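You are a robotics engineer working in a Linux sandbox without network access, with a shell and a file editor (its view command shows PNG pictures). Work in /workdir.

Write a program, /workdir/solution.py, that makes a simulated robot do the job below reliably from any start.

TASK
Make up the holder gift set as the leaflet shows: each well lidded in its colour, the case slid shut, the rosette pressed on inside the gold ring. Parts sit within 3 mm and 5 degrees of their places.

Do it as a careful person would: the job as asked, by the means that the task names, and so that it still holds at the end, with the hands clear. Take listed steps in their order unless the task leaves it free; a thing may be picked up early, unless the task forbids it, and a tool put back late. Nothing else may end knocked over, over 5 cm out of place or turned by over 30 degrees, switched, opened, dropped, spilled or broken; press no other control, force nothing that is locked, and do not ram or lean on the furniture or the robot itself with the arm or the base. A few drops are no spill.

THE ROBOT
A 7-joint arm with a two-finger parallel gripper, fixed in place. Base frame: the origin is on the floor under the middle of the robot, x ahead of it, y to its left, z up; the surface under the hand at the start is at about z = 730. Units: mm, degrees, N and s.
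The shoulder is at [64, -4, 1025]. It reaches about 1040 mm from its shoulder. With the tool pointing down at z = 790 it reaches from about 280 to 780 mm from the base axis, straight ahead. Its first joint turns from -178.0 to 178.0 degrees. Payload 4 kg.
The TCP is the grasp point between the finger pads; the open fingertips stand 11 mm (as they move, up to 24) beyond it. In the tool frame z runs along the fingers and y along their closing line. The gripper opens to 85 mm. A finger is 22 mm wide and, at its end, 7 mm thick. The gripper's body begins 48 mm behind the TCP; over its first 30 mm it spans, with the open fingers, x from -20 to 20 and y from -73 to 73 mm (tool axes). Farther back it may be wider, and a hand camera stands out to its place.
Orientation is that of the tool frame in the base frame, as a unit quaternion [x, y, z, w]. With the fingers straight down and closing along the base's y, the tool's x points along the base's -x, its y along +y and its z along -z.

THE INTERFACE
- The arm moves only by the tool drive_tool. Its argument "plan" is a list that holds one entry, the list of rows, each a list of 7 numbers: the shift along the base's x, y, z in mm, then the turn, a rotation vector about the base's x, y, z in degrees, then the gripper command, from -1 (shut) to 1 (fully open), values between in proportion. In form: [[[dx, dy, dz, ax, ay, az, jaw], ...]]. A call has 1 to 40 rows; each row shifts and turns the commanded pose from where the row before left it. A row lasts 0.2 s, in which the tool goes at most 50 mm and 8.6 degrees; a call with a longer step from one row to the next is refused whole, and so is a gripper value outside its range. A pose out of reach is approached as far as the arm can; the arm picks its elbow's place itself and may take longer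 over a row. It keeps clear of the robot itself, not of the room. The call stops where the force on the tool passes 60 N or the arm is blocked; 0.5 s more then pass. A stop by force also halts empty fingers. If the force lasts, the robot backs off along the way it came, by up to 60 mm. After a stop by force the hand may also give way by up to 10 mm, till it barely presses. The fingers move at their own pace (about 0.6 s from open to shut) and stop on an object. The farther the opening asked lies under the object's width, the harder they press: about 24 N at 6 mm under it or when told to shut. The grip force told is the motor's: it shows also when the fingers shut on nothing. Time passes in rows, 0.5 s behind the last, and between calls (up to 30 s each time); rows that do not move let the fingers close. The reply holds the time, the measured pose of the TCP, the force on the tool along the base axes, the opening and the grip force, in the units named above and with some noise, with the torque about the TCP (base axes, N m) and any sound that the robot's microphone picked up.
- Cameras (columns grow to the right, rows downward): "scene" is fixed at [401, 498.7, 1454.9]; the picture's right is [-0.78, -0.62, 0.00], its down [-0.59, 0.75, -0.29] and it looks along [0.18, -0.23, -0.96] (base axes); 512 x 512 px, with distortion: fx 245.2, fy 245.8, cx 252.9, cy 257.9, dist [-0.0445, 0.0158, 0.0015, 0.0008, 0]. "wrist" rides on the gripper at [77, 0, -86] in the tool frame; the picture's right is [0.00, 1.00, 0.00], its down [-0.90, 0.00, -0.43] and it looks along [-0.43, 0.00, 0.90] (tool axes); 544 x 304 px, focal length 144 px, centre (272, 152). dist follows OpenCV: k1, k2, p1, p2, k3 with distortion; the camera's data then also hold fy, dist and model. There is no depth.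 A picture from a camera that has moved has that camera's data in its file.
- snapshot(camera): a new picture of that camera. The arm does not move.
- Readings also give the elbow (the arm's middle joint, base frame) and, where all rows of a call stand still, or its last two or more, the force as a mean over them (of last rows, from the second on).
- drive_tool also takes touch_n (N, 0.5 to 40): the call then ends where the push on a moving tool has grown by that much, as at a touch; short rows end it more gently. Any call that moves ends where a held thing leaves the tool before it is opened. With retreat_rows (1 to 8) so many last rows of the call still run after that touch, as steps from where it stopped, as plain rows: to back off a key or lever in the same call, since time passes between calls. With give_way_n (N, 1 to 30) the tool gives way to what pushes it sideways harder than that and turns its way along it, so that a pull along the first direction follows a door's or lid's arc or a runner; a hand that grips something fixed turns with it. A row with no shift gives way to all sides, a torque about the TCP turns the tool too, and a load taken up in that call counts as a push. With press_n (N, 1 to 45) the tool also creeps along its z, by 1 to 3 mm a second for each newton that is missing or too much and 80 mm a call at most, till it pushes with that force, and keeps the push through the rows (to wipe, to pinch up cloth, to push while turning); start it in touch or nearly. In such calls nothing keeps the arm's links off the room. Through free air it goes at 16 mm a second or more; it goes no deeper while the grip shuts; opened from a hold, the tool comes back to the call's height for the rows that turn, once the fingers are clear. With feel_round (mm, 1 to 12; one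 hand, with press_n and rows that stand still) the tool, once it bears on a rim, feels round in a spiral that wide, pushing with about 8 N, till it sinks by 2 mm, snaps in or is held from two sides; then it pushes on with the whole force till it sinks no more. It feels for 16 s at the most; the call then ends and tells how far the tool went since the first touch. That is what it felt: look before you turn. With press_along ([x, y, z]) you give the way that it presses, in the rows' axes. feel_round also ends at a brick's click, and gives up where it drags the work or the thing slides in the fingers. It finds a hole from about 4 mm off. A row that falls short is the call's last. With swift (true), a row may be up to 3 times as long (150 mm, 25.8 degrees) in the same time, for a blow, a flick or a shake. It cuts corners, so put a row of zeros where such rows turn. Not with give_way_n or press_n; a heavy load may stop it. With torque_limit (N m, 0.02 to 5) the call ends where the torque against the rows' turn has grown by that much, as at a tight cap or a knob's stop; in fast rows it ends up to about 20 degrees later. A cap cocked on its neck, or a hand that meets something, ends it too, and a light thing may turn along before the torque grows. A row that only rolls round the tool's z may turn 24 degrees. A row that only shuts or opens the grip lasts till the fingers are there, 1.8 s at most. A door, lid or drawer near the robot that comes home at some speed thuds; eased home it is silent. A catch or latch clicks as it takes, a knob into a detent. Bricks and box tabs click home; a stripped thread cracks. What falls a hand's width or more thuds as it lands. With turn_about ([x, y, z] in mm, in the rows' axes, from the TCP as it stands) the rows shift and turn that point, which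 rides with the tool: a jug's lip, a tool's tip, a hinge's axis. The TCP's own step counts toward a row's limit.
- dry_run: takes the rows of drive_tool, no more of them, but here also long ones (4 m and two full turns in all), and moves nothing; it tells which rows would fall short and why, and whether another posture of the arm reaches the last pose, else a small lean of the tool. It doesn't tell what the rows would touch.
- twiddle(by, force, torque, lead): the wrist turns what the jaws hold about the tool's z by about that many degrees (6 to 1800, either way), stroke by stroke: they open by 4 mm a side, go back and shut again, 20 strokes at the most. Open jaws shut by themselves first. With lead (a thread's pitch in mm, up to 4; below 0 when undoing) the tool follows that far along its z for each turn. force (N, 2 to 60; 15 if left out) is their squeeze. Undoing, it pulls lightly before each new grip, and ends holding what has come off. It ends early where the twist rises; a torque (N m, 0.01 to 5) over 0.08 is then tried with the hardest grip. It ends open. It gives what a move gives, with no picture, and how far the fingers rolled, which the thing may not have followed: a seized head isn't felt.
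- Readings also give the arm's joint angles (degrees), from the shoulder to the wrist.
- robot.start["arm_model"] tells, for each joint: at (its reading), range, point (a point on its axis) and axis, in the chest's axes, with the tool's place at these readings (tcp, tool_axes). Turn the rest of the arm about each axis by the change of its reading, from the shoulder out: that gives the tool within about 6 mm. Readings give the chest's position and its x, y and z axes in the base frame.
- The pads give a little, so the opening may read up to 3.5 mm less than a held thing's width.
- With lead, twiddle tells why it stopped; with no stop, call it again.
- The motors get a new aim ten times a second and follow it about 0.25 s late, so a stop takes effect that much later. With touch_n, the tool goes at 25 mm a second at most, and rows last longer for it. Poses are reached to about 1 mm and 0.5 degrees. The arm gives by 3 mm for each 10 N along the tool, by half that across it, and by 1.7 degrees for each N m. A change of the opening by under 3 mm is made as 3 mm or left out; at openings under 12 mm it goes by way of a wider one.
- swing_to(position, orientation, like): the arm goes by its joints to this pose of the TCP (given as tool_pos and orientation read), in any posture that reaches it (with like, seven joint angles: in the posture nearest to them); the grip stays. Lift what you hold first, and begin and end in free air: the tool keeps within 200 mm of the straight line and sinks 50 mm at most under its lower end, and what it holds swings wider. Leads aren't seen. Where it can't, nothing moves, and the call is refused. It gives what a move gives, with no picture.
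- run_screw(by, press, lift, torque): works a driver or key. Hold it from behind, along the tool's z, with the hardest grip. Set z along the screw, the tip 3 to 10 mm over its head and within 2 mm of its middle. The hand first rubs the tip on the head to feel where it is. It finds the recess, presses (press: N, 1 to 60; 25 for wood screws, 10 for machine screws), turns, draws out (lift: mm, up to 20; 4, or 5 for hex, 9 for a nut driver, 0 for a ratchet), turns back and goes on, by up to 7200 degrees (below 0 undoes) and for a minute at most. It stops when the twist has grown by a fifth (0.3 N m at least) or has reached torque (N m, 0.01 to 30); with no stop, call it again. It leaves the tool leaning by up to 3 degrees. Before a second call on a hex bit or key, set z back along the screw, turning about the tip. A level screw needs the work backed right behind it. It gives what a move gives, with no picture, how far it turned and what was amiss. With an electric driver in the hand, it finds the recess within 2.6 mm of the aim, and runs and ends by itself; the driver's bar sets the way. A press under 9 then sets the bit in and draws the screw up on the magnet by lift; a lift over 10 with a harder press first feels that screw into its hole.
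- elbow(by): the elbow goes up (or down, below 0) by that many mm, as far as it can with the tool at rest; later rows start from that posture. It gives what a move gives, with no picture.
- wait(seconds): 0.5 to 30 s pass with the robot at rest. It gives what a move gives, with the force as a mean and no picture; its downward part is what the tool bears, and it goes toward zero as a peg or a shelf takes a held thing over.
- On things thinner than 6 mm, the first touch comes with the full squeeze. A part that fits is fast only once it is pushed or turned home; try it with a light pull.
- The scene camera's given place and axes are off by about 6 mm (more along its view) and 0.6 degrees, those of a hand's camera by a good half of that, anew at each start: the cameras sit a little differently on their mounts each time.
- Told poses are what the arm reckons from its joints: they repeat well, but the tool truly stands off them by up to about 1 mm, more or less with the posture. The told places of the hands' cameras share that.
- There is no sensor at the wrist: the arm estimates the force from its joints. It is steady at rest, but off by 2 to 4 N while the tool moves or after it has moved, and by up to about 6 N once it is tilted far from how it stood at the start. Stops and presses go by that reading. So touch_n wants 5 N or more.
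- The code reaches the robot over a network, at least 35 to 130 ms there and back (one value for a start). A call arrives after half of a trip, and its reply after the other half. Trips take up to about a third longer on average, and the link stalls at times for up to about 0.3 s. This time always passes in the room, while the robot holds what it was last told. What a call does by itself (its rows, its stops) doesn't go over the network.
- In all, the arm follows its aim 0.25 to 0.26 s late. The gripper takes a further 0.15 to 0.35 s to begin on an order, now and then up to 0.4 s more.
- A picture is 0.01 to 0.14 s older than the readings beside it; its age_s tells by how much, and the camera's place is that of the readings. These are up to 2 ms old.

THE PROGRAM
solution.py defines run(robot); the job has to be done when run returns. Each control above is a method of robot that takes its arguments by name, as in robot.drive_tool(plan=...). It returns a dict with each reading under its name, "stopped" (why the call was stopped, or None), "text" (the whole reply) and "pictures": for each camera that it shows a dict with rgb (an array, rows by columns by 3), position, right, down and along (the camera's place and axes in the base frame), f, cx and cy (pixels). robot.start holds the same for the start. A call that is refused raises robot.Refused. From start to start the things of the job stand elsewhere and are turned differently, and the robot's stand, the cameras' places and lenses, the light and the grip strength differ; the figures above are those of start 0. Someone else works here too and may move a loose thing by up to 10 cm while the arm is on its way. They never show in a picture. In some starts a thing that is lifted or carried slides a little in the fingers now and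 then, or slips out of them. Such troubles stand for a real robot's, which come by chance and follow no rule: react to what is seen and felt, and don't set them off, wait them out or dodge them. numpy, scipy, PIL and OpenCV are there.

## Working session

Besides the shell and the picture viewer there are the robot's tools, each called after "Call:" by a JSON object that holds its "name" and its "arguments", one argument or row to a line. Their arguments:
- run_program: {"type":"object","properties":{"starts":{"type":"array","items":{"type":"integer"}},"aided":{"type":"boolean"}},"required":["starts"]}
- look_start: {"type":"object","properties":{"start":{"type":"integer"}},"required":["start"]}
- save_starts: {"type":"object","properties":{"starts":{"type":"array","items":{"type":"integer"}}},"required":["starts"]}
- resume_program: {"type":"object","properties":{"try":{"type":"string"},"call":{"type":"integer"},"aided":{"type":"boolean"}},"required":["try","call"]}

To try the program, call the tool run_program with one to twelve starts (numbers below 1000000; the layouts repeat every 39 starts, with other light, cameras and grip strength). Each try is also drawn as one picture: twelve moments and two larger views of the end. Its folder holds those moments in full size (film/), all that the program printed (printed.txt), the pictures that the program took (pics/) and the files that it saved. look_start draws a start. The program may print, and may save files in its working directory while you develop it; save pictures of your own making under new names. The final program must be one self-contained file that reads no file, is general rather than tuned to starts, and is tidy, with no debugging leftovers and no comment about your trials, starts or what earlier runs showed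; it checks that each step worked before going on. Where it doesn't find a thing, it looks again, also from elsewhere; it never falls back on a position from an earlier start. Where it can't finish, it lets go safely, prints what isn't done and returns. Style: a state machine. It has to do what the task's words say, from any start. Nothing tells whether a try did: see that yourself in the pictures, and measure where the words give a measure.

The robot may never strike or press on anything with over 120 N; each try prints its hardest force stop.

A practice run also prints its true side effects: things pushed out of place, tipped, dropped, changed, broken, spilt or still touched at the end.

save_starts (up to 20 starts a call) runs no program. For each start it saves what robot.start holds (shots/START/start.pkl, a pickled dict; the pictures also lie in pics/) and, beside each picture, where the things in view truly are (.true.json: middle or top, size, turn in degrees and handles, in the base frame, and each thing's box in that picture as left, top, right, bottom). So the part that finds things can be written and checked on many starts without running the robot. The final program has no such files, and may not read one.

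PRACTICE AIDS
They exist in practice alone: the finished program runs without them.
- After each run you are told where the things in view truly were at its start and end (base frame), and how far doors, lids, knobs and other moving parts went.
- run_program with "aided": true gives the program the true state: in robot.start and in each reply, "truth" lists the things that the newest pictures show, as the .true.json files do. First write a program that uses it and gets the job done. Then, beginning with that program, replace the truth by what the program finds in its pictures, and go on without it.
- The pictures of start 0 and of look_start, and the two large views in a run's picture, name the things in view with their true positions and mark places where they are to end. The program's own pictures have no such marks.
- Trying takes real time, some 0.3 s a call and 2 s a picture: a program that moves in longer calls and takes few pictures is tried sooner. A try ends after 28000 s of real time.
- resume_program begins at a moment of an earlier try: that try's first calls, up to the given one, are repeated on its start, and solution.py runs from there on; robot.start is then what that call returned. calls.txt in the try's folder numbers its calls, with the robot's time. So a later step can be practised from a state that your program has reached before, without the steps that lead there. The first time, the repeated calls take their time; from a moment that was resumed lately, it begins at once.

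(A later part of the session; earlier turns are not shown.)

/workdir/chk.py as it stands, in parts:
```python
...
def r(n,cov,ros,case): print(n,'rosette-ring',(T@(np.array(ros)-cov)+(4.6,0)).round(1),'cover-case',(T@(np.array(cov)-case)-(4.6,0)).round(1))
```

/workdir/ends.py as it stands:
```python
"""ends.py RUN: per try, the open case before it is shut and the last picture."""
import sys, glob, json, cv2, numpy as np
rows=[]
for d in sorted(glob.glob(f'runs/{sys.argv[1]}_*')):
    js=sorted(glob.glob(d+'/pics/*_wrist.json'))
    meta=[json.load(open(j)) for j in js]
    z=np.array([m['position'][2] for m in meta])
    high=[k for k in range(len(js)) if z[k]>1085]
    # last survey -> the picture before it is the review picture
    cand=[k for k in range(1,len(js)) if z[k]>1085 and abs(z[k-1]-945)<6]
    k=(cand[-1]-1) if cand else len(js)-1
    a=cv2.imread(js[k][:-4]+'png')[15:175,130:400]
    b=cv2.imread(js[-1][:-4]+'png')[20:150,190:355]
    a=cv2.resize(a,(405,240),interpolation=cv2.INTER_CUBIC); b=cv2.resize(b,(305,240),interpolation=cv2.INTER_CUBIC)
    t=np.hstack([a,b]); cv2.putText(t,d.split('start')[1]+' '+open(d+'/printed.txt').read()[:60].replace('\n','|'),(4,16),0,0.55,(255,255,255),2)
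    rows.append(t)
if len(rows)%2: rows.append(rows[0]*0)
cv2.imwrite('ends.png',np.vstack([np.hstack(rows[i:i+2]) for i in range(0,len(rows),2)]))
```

Call:
{"name": "run_program", "arguments": {
  "starts": [10041,10023,10024,10025,10026,10027,10028,10029,10030,10031,10032,10033]
}}

```text
start 10041: the program ran to its end; ended at 747 s after 405 calls; force stops 0; side effects: none; picture: runs/122_start10041/film.png
truly, at the start (base frame, mm): waxed holder block middle [590.0, 610.0, 746.0], turned -29.0 degrees; waxed holder block middle [425.0, 537.0, 746.0], turned 76.0 degrees; waxed holder block middle [392.0, 255.0, 746.0], turned -35.0 degrees; knobbed lid middle [489.0, 168.0, 743.0], turned -40.0 degrees; knobbed lid middle [351.0, 346.0, 743.0], turned -73.0 degrees; knobbed lid middle [561.0, 63.0, 743.0], turned -36.0 degrees; knobbed lid middle [500.0, 459.0, 743.0], turned -70.0 degrees; knobbed lid middle [589.0, 208.0, 743.0], turned -25.0 degrees; knobbed lid middle [618.0, 118.0, 743.0], turned 106.0 degrees; sliding fretwork lid middle [757.0, 55.0, 747.0], turned 64.0 degrees; stick-on rosette middle [342.0, 581.0, 740.0], turned -25.0 degrees; presentation case middle [631.0, 320.0, 766.0], turned -45.0 degrees
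truly, at the end (base frame, mm): waxed holder block middle [679.0, 272.0, 752.0], turned 45.0 degrees; waxed holder block middle [581.0, 370.0, 752.0], turned 45.0 degrees; knobbed lid middle [665.0, 256.0, 775.0], turned -20.0 degrees; knobbed lid middle [566.0, 354.0, 775.0], turned -89.0 degrees; knobbed lid middle [696.0, 286.0, 775.0], turned -10.0 degrees; knobbed lid middle [596.0, 385.0, 775.0], turned 121.0 degrees; sliding fretwork lid middle [634.0, 318.0, 802.0], turned -45.0 degrees; stick-on rosette middle [629.0, 321.0, 806.0], turned -41.0 degrees; presentation case middle [630.0, 321.0, 766.0], turned -45.0 degrees; leaflet middle [822.0, 407.0, 863.0], turned -49.0 degrees

start 10023: the program ran to its end; ended at 511 s after 296 calls; force stops 0; side effects: none; picture: runs/122_start10023/film.png
truly, at the start (base frame, mm): waxed holder block middle [269.0, 385.0, 746.0], turned 146.0 degrees; waxed holder block middle [337.0, 441.0, 746.0], turned -63.0 degrees; waxed holder block middle [385.0, 333.0, 746.0], turned 45.0 degrees; knobbed lid middle [370.0, 225.0, 743.0], turned -47.0 degrees; knobbed lid middle [425.0, 268.0, 743.0], turned -69.0 degrees; knobbed lid middle [493.0, 178.0, 743.0], turned -51.0 degrees; knobbed lid middle [346.0, 550.0, 743.0], turned 76.0 degrees; knobbed lid middle [490.0, 302.0, 743.0], turned 153.0 degrees; knobbed lid middle [532.0, 249.0, 743.0], turned -58.0 degrees; sliding fretwork lid middle [681.0, 110.0, 747.0], turned -176.0 degrees; stick-on rosette middle [212.0, 541.0, 740.0], turned 119.0 degrees; presentation case middle [561.0, 391.0, 766.0], turned -45.0 degrees; wooden collar middle [136.0, 590.0, 754.0], turned -49.0 degrees; narrow ribbon reel middle [95.0, 631.0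, 763.0], turned 130.0 degrees
truly, at the end (base frame, mm): waxed holder block middle [511.0, 441.0, 752.0], turned -135.0 degrees; waxed holder block middle [610.0, 342.0, 752.0], turned 45.0 degrees; knobbed lid middle [595.0, 326.0, 775.0], turned -48.0 degrees; knobbed lid middle [496.0, 425.0, 775.0], turned -54.0 degrees; knobbed lid middle [626.0, 357.0, 775.0], turned 153.0 degrees; knobbed lid middle [526.0, 456.0, 775.0], turned -42.0 degrees; sliding fretwork lid middle [563.0, 388.0, 802.0], turned -45.0 degrees; stick-on rosette middle [559.0, 392.0, 806.0], turned -48.0 degrees; presentation case middle [560.0, 392.0, 766.0], turned -45.0 degrees; leaflet middle [832.0, 474.0, 863.0], turned -30.0 degrees

start 10024: the program ran to its end; ended at 725 s after 430 calls; force stops 0; side effects: none; picture: runs/122_start10024/film.png
truly, at the start (base frame, mm): waxed holder block middle [335.0, 411.0, 746.0], turned 48.0 degrees; waxed holder block middle [423.0, 553.0, 746.0], turned -149.0 degrees; waxed holder block middle [365.0, 302.0, 746.0], turned -152.0 degrees; knobbed lid middle [404.0, 210.0, 743.0], turned -68.0 degrees; knobbed lid middle [642.0, 130.0, 743.0], turned -174.0 degrees; knobbed lid middle [528.0, 185.0, 743.0], turned -56.0 degrees; knobbed lid middle [433.0, 450.0, 743.0], turned 154.0 degrees; knobbed lid middle [705.0, 194.0, 743.0], turned 51.0 degrees; knobbed lid middle [520.0, 49.0, 743.0], turned 55.0 degrees; sliding fretwork lid middle [713.0, 10.0, 748.0], turned -136.0 degrees; stick-on rosette middle [164.0, 426.0, 740.0], turned -107.0 degrees; presentation case middle [561.0, 320.0, 766.0], turned -45.0 degrees; wooden collar middle [136.0, 519.0, 754.0], turned -49.0 degrees
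truly, at the end (base frame, mm): waxed holder block middle [513.0, 370.0, 752.0], turned 45.0 degrees; waxed holder block middle [612.0, 272.0, 752.0], turned -135.0 degrees; knobbed lid middle [529.0, 385.0, 775.0], turned -53.0 degrees; knobbed lid middle [498.0, 354.0, 775.0], turned 155.0 degrees; knobbed lid middle [627.0, 286.0, 775.0], turned 64.0 degrees; knobbed lid middle [598.0, 257.0, 775.0], turned 85.0 degrees; sliding fretwork lid middle [566.0, 317.0, 802.0], turned -45.0 degrees; stick-on rosette middle [562.0, 319.0, 806.0], turned 61.0 degrees; presentation case middle [562.0, 321.0, 766.0], turned -45.0 degrees; leaflet middle [803.0, 411.0, 863.0], turned -49.0 degrees

start 10025: the program ran to its end; ended at 583 s after 328 calls; force stops 0; side effects: none; picture: runs/122_start10025/film.png
truly, at the start (base frame, mm): waxed holder block middle [265.0, 394.0, 746.0], turned -45.0 degrees; waxed holder block middle [180.0, 595.0, 746.0], turned -6.0 degrees; waxed holder block middle [271.0, 222.0, 746.0], turned -126.0 degrees; knobbed lid middle [348.0, 170.0, 743.0], turned 3.0 degrees; knobbed lid middle [366.0, 442.0, 743.0], turned -146.0 degrees; knobbed lid middle [438.0, 75.0, 743.0], turned 38.0 degrees; knobbed lid middle [426.0, 232.0, 743.0], turned -122.0 degrees; knobbed lid middle [480.0, 135.0, 743.0], turned 103.0 degrees; knobbed lid middle [583.0, 159.0, 743.0], turned 14.0 degrees; sliding fretwork lid middle [685.0, -18.0, 748.0], turned 93.0 degrees; stick-on rosette middle [324.0, 579.0, 740.0], turned 131.0 degrees; presentation case middle [490.0, 320.0, 766.0], turned -45.0 degrees; leaflet middle [724.0, 398.0, 863.0], turned -41.0 degrees
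truly, at the end (base frame, mm): waxed holder block middle [490.0, 321.0, 752.0], turned -135.0 degrees; waxed holder block middle [539.0, 273.0, 752.0], turned 45.0 degrees; waxed holder block middle [440.0, 371.0, 752.0], turned -135.0 degrees; knobbed lid middle [457.0, 386.0, 775.0], turned 17.0 degrees; knobbed lid middle [425.0, 356.0, 775.0], turned 153.0 degrees; knobbed lid middle [554.0, 287.0, 775.0], turned 115.0 degrees; knobbed lid middle [523.0, 258.0, 775.0], turned 30.0 degrees; sliding fretwork lid middle [492.0, 317.0, 802.0], turned -45.0 degrees; stick-on rosette middle [489.0, 323.0, 806.0], turned -45.0 degrees; presentation case middle [489.0, 321.0, 766.0], turned -45.0 degrees; leaflet middle [724.0, 398.0, 863.0], turned -41.0 degrees

start 10026: the program ran to its end; ended at 674 s after 353 calls; force stops 0; side effects: none; picture: runs/122_start10026/film.png
truly, at the start (base frame, mm): waxed holder block middle [228.0, 536.0, 746.0], turned -173.0 degrees; waxed holder block middle [399.0, 515.0, 746.0], turned 164.0 degrees; waxed holder block middle [352.0, 394.0, 746.0], turned 103.0 degrees; knobbed lid middle [707.0, 263.0, 743.0], turned 78.0 degrees; knobbed lid middle [513.0, 204.0, 743.0], turned -136.0 degrees; knobbed lid middle [552.0, 143.0, 743.0], turned 123.0 degrees; knobbed lid middle [572.0, 657.0, 743.0], turned -143.0 degrees; knobbed lid middle [515.0, 317.0, 743.0], turned -71.0 degrees; knobbed lid middle [442.0, 286.0, 743.0], turned -61.0 degrees; sliding fretwork lid middle [783.0, 109.0, 749.0], turned 82.0 degrees; stick-on rosette middle [380.0, 652.0, 740.0], turned -43.0 degrees; presentation case middle [596.0, 426.0, 766.0], turned -45.0 degrees; wooden collar middle [171.0, 625.0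, 754.0], turned -49.0 degrees
truly, at the end (base frame, mm): waxed holder block middle [545.0, 475.0, 752.0], turned -135.0 degrees; waxed holder block middle [643.0, 377.0, 752.0], turned 45.0 degrees; knobbed lid middle [629.0, 362.0, 775.0], turned 92.0 degrees; knobbed lid middle [659.0, 392.0, 775.0], turned 137.0 degrees; knobbed lid middle [530.0, 459.0, 775.0], turned -139.0 degrees; knobbed lid middle [561.0, 490.0, 775.0], turned -47.0 degrees; sliding fretwork lid middle [598.0, 423.0, 802.0], turned -45.0 degrees; stick-on rosette middle [595.0, 426.0, 806.0], turned -48.0 degrees; presentation case middle [595.0, 426.0, 766.0], turned -45.0 degrees; leaflet middle [859.0, 506.0, 863.0], turned -40.0 degrees

start 10027: the program ran to its end; ended at 580 s after 324 calls; force stops 0; side effects: none; picture: runs/122_start10027/film.png
truly, at the start (base frame, mm): waxed holder block middle [181.0, 561.0, 746.0], turned 13.0 degrees; waxed holder block middle [200.0, 300.0, 746.0], turned 72.0 degrees; waxed holder block middle [274.0, 250.0, 746.0], turned 37.0 degrees; knobbed lid middle [595.0, 152.0, 743.0], turned 99.0 degrees; knobbed lid middle [448.0, 13.0, 743.0], turned 126.0 degrees; knobbed lid middle [393.0, 146.0, 743.0], turned -32.0 degrees; knobbed lid middle [377.0, 243.0, 743.0], turned -17.0 degrees; knobbed lid middle [272.0, 414.0, 743.0], turned -55.0 degrees; knobbed lid middle [484.0, 124.0, 743.0], turned -56.0 degrees; sliding fretwork lid middle [626.0, -68.0, 753.0], turned 137.0 degrees; stick-on rosette middle [361.0, 513.0, 740.0], turned 78.0 degrees; presentation case middle [490.0, 320.0, 766.0], turned -45.0 degrees
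truly, at the end (base frame, mm): waxed holder block middle [538.0, 271.0, 752.0], turned 45.0 degrees; waxed holder block middle [439.0, 370.0, 752.0], turned 45.0 degrees; waxed holder block middle [488.0, 320.0, 752.0], turned 45.0 degrees; knobbed lid middle [455.0, 385.0, 775.0], turned 129.0 degrees; knobbed lid middle [425.0, 354.0, 775.0], turned 144.0 degrees; knobbed lid middle [554.0, 285.0, 775.0], turned -84.0 degrees; knobbed lid middle [524.0, 255.0, 775.0], turned -41.0 degrees; sliding fretwork lid middle [492.0, 318.0, 802.0], turned -45.0 degrees; stick-on rosette middle [489.0, 321.0, 806.0], turned -89.0 degrees; presentation case middle [489.0, 320.0, 766.0], turned -45.0 degrees; leaflet middle [723.0, 492.0, 863.0], turned -48.0 degrees

start 10028: the program ran to its end; ended at 542 s after 305 calls; force stops 0; side effects: none; picture: runs/122_start10028/film.png
truly, at the start (base frame, mm): waxed holder block middle [308.0, 493.0, 746.0], turned 106.0 degrees; waxed holder block middle [270.0, 355.0, 746.0], turned 15.0 degrees; waxed holder block middle [404.0, 417.0, 746.0], turned 19.0 degrees; knobbed lid middle [142.0, 349.0, 743.0], turned 27.0 degrees; knobbed lid middle [488.0, 171.0, 743.0], turned -126.0 degrees; knobbed lid middle [475.0, 47.0, 743.0], turned -69.0 degrees; knobbed lid middle [410.0, 115.0, 743.0], turned 153.0 degrees; knobbed lid middle [612.0, 107.0, 743.0], turned -153.0 degrees; knobbed lid middle [532.0, 92.0, 743.0], turned -61.0 degrees; sliding fretwork lid middle [721.0, -60.0, 750.0], turned -159.0 degrees; stick-on rosette middle [320.0, 280.0, 740.0], turned -68.0 degrees; presentation case middle [525.0, 285.0, 766.0], turned -45.0 degrees
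truly, at the end (base frame, mm): waxed holder block middle [475.0, 334.0, 752.0], turned 45.0 degrees; waxed holder block middle [574.0, 235.0, 752.0], turned 45.0 degrees; knobbed lid middle [559.0, 219.0, 775.0], turned 1.0 degrees; knobbed lid middle [460.0, 318.0, 775.0], turned -111.0 degrees; knobbed lid middle [590.0, 249.0, 775.0], turned -138.0 degrees; knobbed lid middle [490.0, 348.0, 775.0], turned -31.0 degrees; sliding fretwork lid middle [528.0, 283.0, 802.0], turned -45.0 degrees; stick-on rosette middle [526.0, 286.0, 806.0], turned 100.0 degrees; presentation case middle [525.0, 286.0, 766.0], turned -45.0 degrees; leaflet middle [749.0, 458.0, 863.0], turned -53.0 degrees

start 10029: the program ran to its end; ended at 577 s after 337 calls; force stops 0; side effects: none; picture: runs/122_start10029/film.png
truly, at the start (base frame, mm): waxed holder block middle [438.0, 533.0, 746.0], turned -131.0 degrees; waxed holder block middle [362.0, 454.0, 746.0], turned 135.0 degrees; waxed holder block middle [421.0, 388.0, 746.0], turned 46.0 degrees; knobbed lid middle [384.0, 305.0, 743.0], turned -138.0 degrees; knobbed lid middle [444.0, 279.0, 743.0], turned -43.0 degrees; knobbed lid middle [488.0, 229.0, 743.0], turned -49.0 degrees; knobbed lid middle [498.0, 355.0, 743.0], turned -54.0 degrees; knobbed lid middle [563.0, 304.0, 743.0], turned -51.0 degrees; knobbed lid middle [589.0, 232.0, 743.0], turned -40.0 degrees; sliding fretwork lid middle [730.0, 108.0, 752.0], turned -13.0 degrees; stick-on rosette middle [296.0, 374.0, 740.0], turned -124.0 degrees; presentation case middle [596.0, 426.0, 766.0], turned -45.0 degrees
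truly, at the end (base frame, mm): waxed holder block middle [547.0, 477.0, 752.0], turned 45.0 degrees; waxed holder block middle [646.0, 378.0, 752.0], turned 45.0 degrees; knobbed lid middle [562.0, 491.0, 775.0], turned -139.0 degrees; knobbed lid middle [532.0, 460.0, 775.0], turned -31.0 degrees; knobbed lid middle [661.0, 393.0, 775.0], turned -51.0 degrees; knobbed lid middle [631.0, 363.0, 775.0], turned -40.0 degrees; sliding fretwork lid middle [598.0, 424.0, 802.0], turned -45.0 degrees; stick-on rosette middle [595.0, 427.0, 806.0], turned -131.0 degrees; presentation case middle [595.0, 427.0, 766.0], turned -45.0 degrees; leaflet middle [705.0, 609.0, 863.0], turned -44.0 degrees

start 10030: the program ran to its end; ended at 557 s after 317 calls; force stops 0; side effects: none; picture: runs/122_start10030/film.png
truly, at the start (base frame, mm): waxed holder block middle [277.0, 317.0, 746.0], turned -106.0 degrees; waxed holder block middle [430.0, 147.0, 746.0], turned -137.0 degrees; waxed holder block middle [411.0, 253.0, 746.0], turned 45.0 degrees; knobbed lid middle [347.0, 527.0, 743.0], turned -18.0 degrees; knobbed lid middle [589.0, 93.0, 743.0], turned 70.0 degrees; knobbed lid middle [528.0, 195.0, 743.0], turned 7.0 degrees; knobbed lid middle [757.0, 110.0, 743.0], turned -71.0 degrees; knobbed lid middle [388.0, 407.0, 743.0], turned 131.0 degrees; knobbed lid middle [482.0, 82.0, 743.0], turned -114.0 degrees; sliding fretwork lid middle [744.0, -60.0, 752.0], turned -51.0 degrees; stick-on rosette middle [538.0, 561.0, 740.0], turned 142.0 degrees; presentation case middle [596.0, 285.0, 766.0], turned -45.0 degrees; wooden collar middle [171.0, 484.0, 754.0], turned -49.0 degrees; narrow ribbon reel middle [130.0, 525.0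, 763.0], turned 130.0 degrees
truly, at the end (base frame, mm): waxed holder block middle [645.0, 235.0, 752.0], turned -135.0 degrees; waxed holder block middle [546.0, 335.0, 752.0], turned 45.0 degrees; knobbed lid middle [562.0, 349.0, 775.0], turned -49.0 degrees; knobbed lid middle [531.0, 318.0, 775.0], turned -56.0 degrees; knobbed lid middle [661.0, 250.0, 775.0], turned 115.0 degrees; knobbed lid middle [630.0, 220.0, 775.0], turned -97.0 degrees; sliding fretwork lid middle [599.0, 283.0, 802.0], turned -45.0 degrees; stick-on rosette middle [596.0, 285.0, 806.0], turned -9.0 degrees; presentation case middle [595.0, 286.0, 766.0], turned -45.0 degrees; leaflet middle [790.0, 414.0, 863.0], turned -59.0 degrees

start 10031: the program ran to its end; ended at 527 s after 308 calls; force stops 0; side effects: none; picture: runs/122_start10031/film.png
truly, at the start (base frame, mm): waxed holder block middle [282.0, 416.0, 746.0], turned 167.0 degrees; waxed holder block middle [354.0, 358.0, 746.0], turned 45.0 degrees; waxed holder block middle [456.0, 556.0, 746.0], turned 54.0 degrees; knobbed lid middle [459.0, 221.0, 743.0], turned -15.0 degrees; knobbed lid middle [421.0, 318.0, 743.0], turned 80.0 degrees; knobbed lid middle [367.0, 267.0, 743.0], turned 150.0 degrees; knobbed lid middle [533.0, 272.0, 743.0], turned -129.0 degrees; knobbed lid middle [538.0, 112.0, 743.0], turned 42.0 degrees; knobbed lid middle [585.0, 157.0, 743.0], turned 71.0 degrees; sliding fretwork lid middle [705.0, 64.0, 743.0], turned 38.0 degrees; stick-on rosette middle [393.0, 484.0, 740.0], turned 42.0 degrees; presentation case middle [596.0, 356.0, 766.0], turned -45.0 degrees
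truly, at the end (base frame, mm): waxed holder block middle [644.0, 306.0, 752.0], turned 45.0 degrees; waxed holder block middle [546.0, 404.0, 752.0], turned 45.0 degrees; knobbed lid middle [561.0, 419.0, 775.0], turned 0.0 degrees; knobbed lid middle [531.0, 388.0, 774.0], turned 79.0 degrees; knobbed lid middle [659.0, 321.0, 775.0], turned 134.0 degrees; knobbed lid middle [629.0, 291.0, 775.0], turned 86.0 degrees; sliding fretwork lid middle [599.0, 353.0, 802.0], turned -45.0 degrees; stick-on rosette middle [596.0, 355.0, 806.0], turned -136.0 degrees; presentation case middle [595.0, 356.0, 766.0], turned -45.0 degrees; leaflet middle [780.0, 486.0, 863.0], turned -46.0 degrees

start 10032: the program ran to its end; ended at 521 s after 298 calls; force stops 0; side effects: none; picture: runs/122_start10032/film.png
truly, at the start (base frame, mm): waxed holder block middle [305.0, 423.0, 746.0], turned -146.0 degrees; waxed holder block middle [454.0, 553.0, 746.0], turned -135.0 degrees; waxed holder block middle [331.0, 341.0, 746.0], turned 50.0 degrees; knobbed lid middle [429.0, 295.0, 743.0], turned 180.0 degrees; knobbed lid middle [474.0, 166.0, 743.0], turned 9.0 degrees; knobbed lid middle [589.0, 189.0, 743.0], turned 62.0 degrees; knobbed lid middle [189.0, 489.0, 743.0], turned -98.0 degrees; knobbed lid middle [514.0, 245.0, 743.0], turned 140.0 degrees; knobbed lid middle [745.0, 264.0, 743.0], turned -69.0 degrees; sliding fretwork lid middle [775.0, 66.0, 748.0], turned -153.0 degrees; stick-on rosette middle [335.0, 577.0, 740.0], turned 135.0 degrees; wooden collar middle [136.0, 590.0, 754.0], turned -49.0 degrees; narrow ribbon reel middle [95.0, 631.0, 763.0], turned 130.0 degrees; narrow ribbon reel middle [54.0, 672.0, 763.0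], turned 130.0 degrees; narrow ribbon reel middle [13.0, 713.0, 763.0], turned 130.0 degrees
truly, at the end (base frame, mm): waxed holder block middle [510.0, 441.0, 752.0], turned -135.0 degrees; waxed holder block middle [610.0, 342.0, 752.0], turned -135.0 degrees; knobbed lid middle [525.0, 457.0, 775.0], turned 179.0 degrees; knobbed lid middle [495.0, 426.0, 775.0], turned 36.0 degrees; knobbed lid middle [625.0, 357.0, 775.0], turned 140.0 degrees; knobbed lid middle [594.0, 327.0, 775.0], turned -54.0 degrees; sliding fretwork lid middle [563.0, 389.0, 802.0], turned -45.0 degrees; stick-on rosette middle [559.0, 393.0, 806.0], turned -47.0 degrees; presentation case middle [560.0, 392.0, 766.0], turned -45.0 degrees; leaflet middle [802.0, 520.0, 863.0], turned -55.0 degrees

start 10033: the program ran to its end; ended at 546 s after 311 calls; force stops 0; side effects: none; picture: runs/122_start10033/film.png
truly, at the start (base frame, mm): waxed holder block middle [189.0, 427.0, 746.0], turned -16.0 degrees; waxed holder block middle [337.0, 531.0, 746.0], turned -118.0 degrees; waxed holder block middle [443.0, 260.0, 746.0], turned 122.0 degrees; knobbed lid middle [325.0, 274.0, 743.0], turned 149.0 degrees; knobbed lid middle [820.0, 153.0, 743.0], turned 64.0 degrees; knobbed lid middle [697.0, 145.0, 743.0], turned -131.0 degrees; knobbed lid middle [463.0, 525.0, 743.0], turned -172.0 degrees; knobbed lid middle [489.0, 149.0, 743.0], turned -46.0 degrees; knobbed lid middle [576.0, 133.0, 743.0], turned -165.0 degrees; sliding fretwork lid middle [645.0, -42.0, 752.0], turned 129.0 degrees; stick-on rosette middle [348.0, 368.0, 740.0], turned -146.0 degrees; presentation case middle [561.0, 320.0, 766.0], turned -45.0 degrees
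truly, at the end (base frame, mm): waxed holder block middle [512.0, 370.0, 752.0], turned -135.0 degrees; waxed holder block middle [610.0, 271.0, 752.0], turned 45.0 degrees; knobbed lid middle [595.0, 256.0, 775.0], turned 133.0 degrees; knobbed lid middle [497.0, 355.0, 775.0], turned 94.0 degrees; knobbed lid middle [625.0, 286.0, 775.0], turned -117.0 degrees; knobbed lid middle [527.0, 385.0, 775.0], turned -135.0 degrees; sliding fretwork lid middle [563.0, 318.0, 802.0], turned -45.0 degrees; stick-on rosette middle [561.0, 321.0, 806.0], turned 40.0 degrees; presentation case middle [560.0, 321.0, 766.0], turned -45.0 degrees; leaflet middle [713.0, 479.0, 863.0], turned -46.0 degrees
```

```bash
cd /workdir && cat chk.py; python3 - <<'E'
from chk import r
r('10041',(634,318),(629,321),(630,321))
r('10023',(563,388),(559,392),(560,392))
r('10024',(566,317),(562,319),(562,321))
r('10025',(492,317),(489,323),(489,321))
r('10026',(598,423),(595,426),(595,426))
r('10027',(492,318),(489,321),(489,320))
r('10028',(528,283),(526,286),(525,286))
r('10029',(598,424),(595,427),(595,427))
r('10030',(599,283),(596,285),(595,286))
r('10031',(599,353),(596,355),(595,356))
r('10032',(563,389),(559,393),(560,392))
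r('10033',(563,318),(561,321),(560,321))
E
cat runs/122_*/printed.txt | head; python3 ends.py 122; awk 'length>140 {print FILENAME": "FNR": "length}' solution.py
```

```text
import numpy as np
T=np.array([[1,-1],[1,1]])/2**.5
def r(n,cov,ros,case): print(n,'rosette-ring',(T@(np.array(ros)-cov)+(4.6,0)).round(1),'cover-case',(T@(np.array(cov)-case)-(4.6,0)).round(1))
10041 rosette-ring [-1.1 -1.4] cover-case [0.3 0.7]
10023 rosette-ring [-1.1  0. ] cover-case [ 0.3 -0.7]
10024 rosette-ring [ 0.4 -1.4] cover-case [1.1 0. ]
10025 rosette-ring [-1.8  2.1] cover-case [ 0.3 -0.7]
10026 rosette-ring [0.4 0. ] cover-case [-0.4  0. ]
10027 rosette-ring [0.4 0. ] cover-case [-1.1  0.7]
10028 rosette-ring [1.1 0.7] cover-case [-0.4  0. ]
10029 rosette-ring [0.4 0. ] cover-case [-0.4  0. ]
10030 rosette-ring [ 1.1 -0.7] cover-case [0.3 0.7]
10031 rosette-ring [ 1.1 -0.7] cover-case [0.3 0.7]
10032 rosette-ring [-1.1  0. ] cover-case [-0.4  0. ]
10033 rosette-ring [1.1 0.7] cover-case [-0.4  0. ]
solution.py: 892: 146
solution.py: 1355: 141
```

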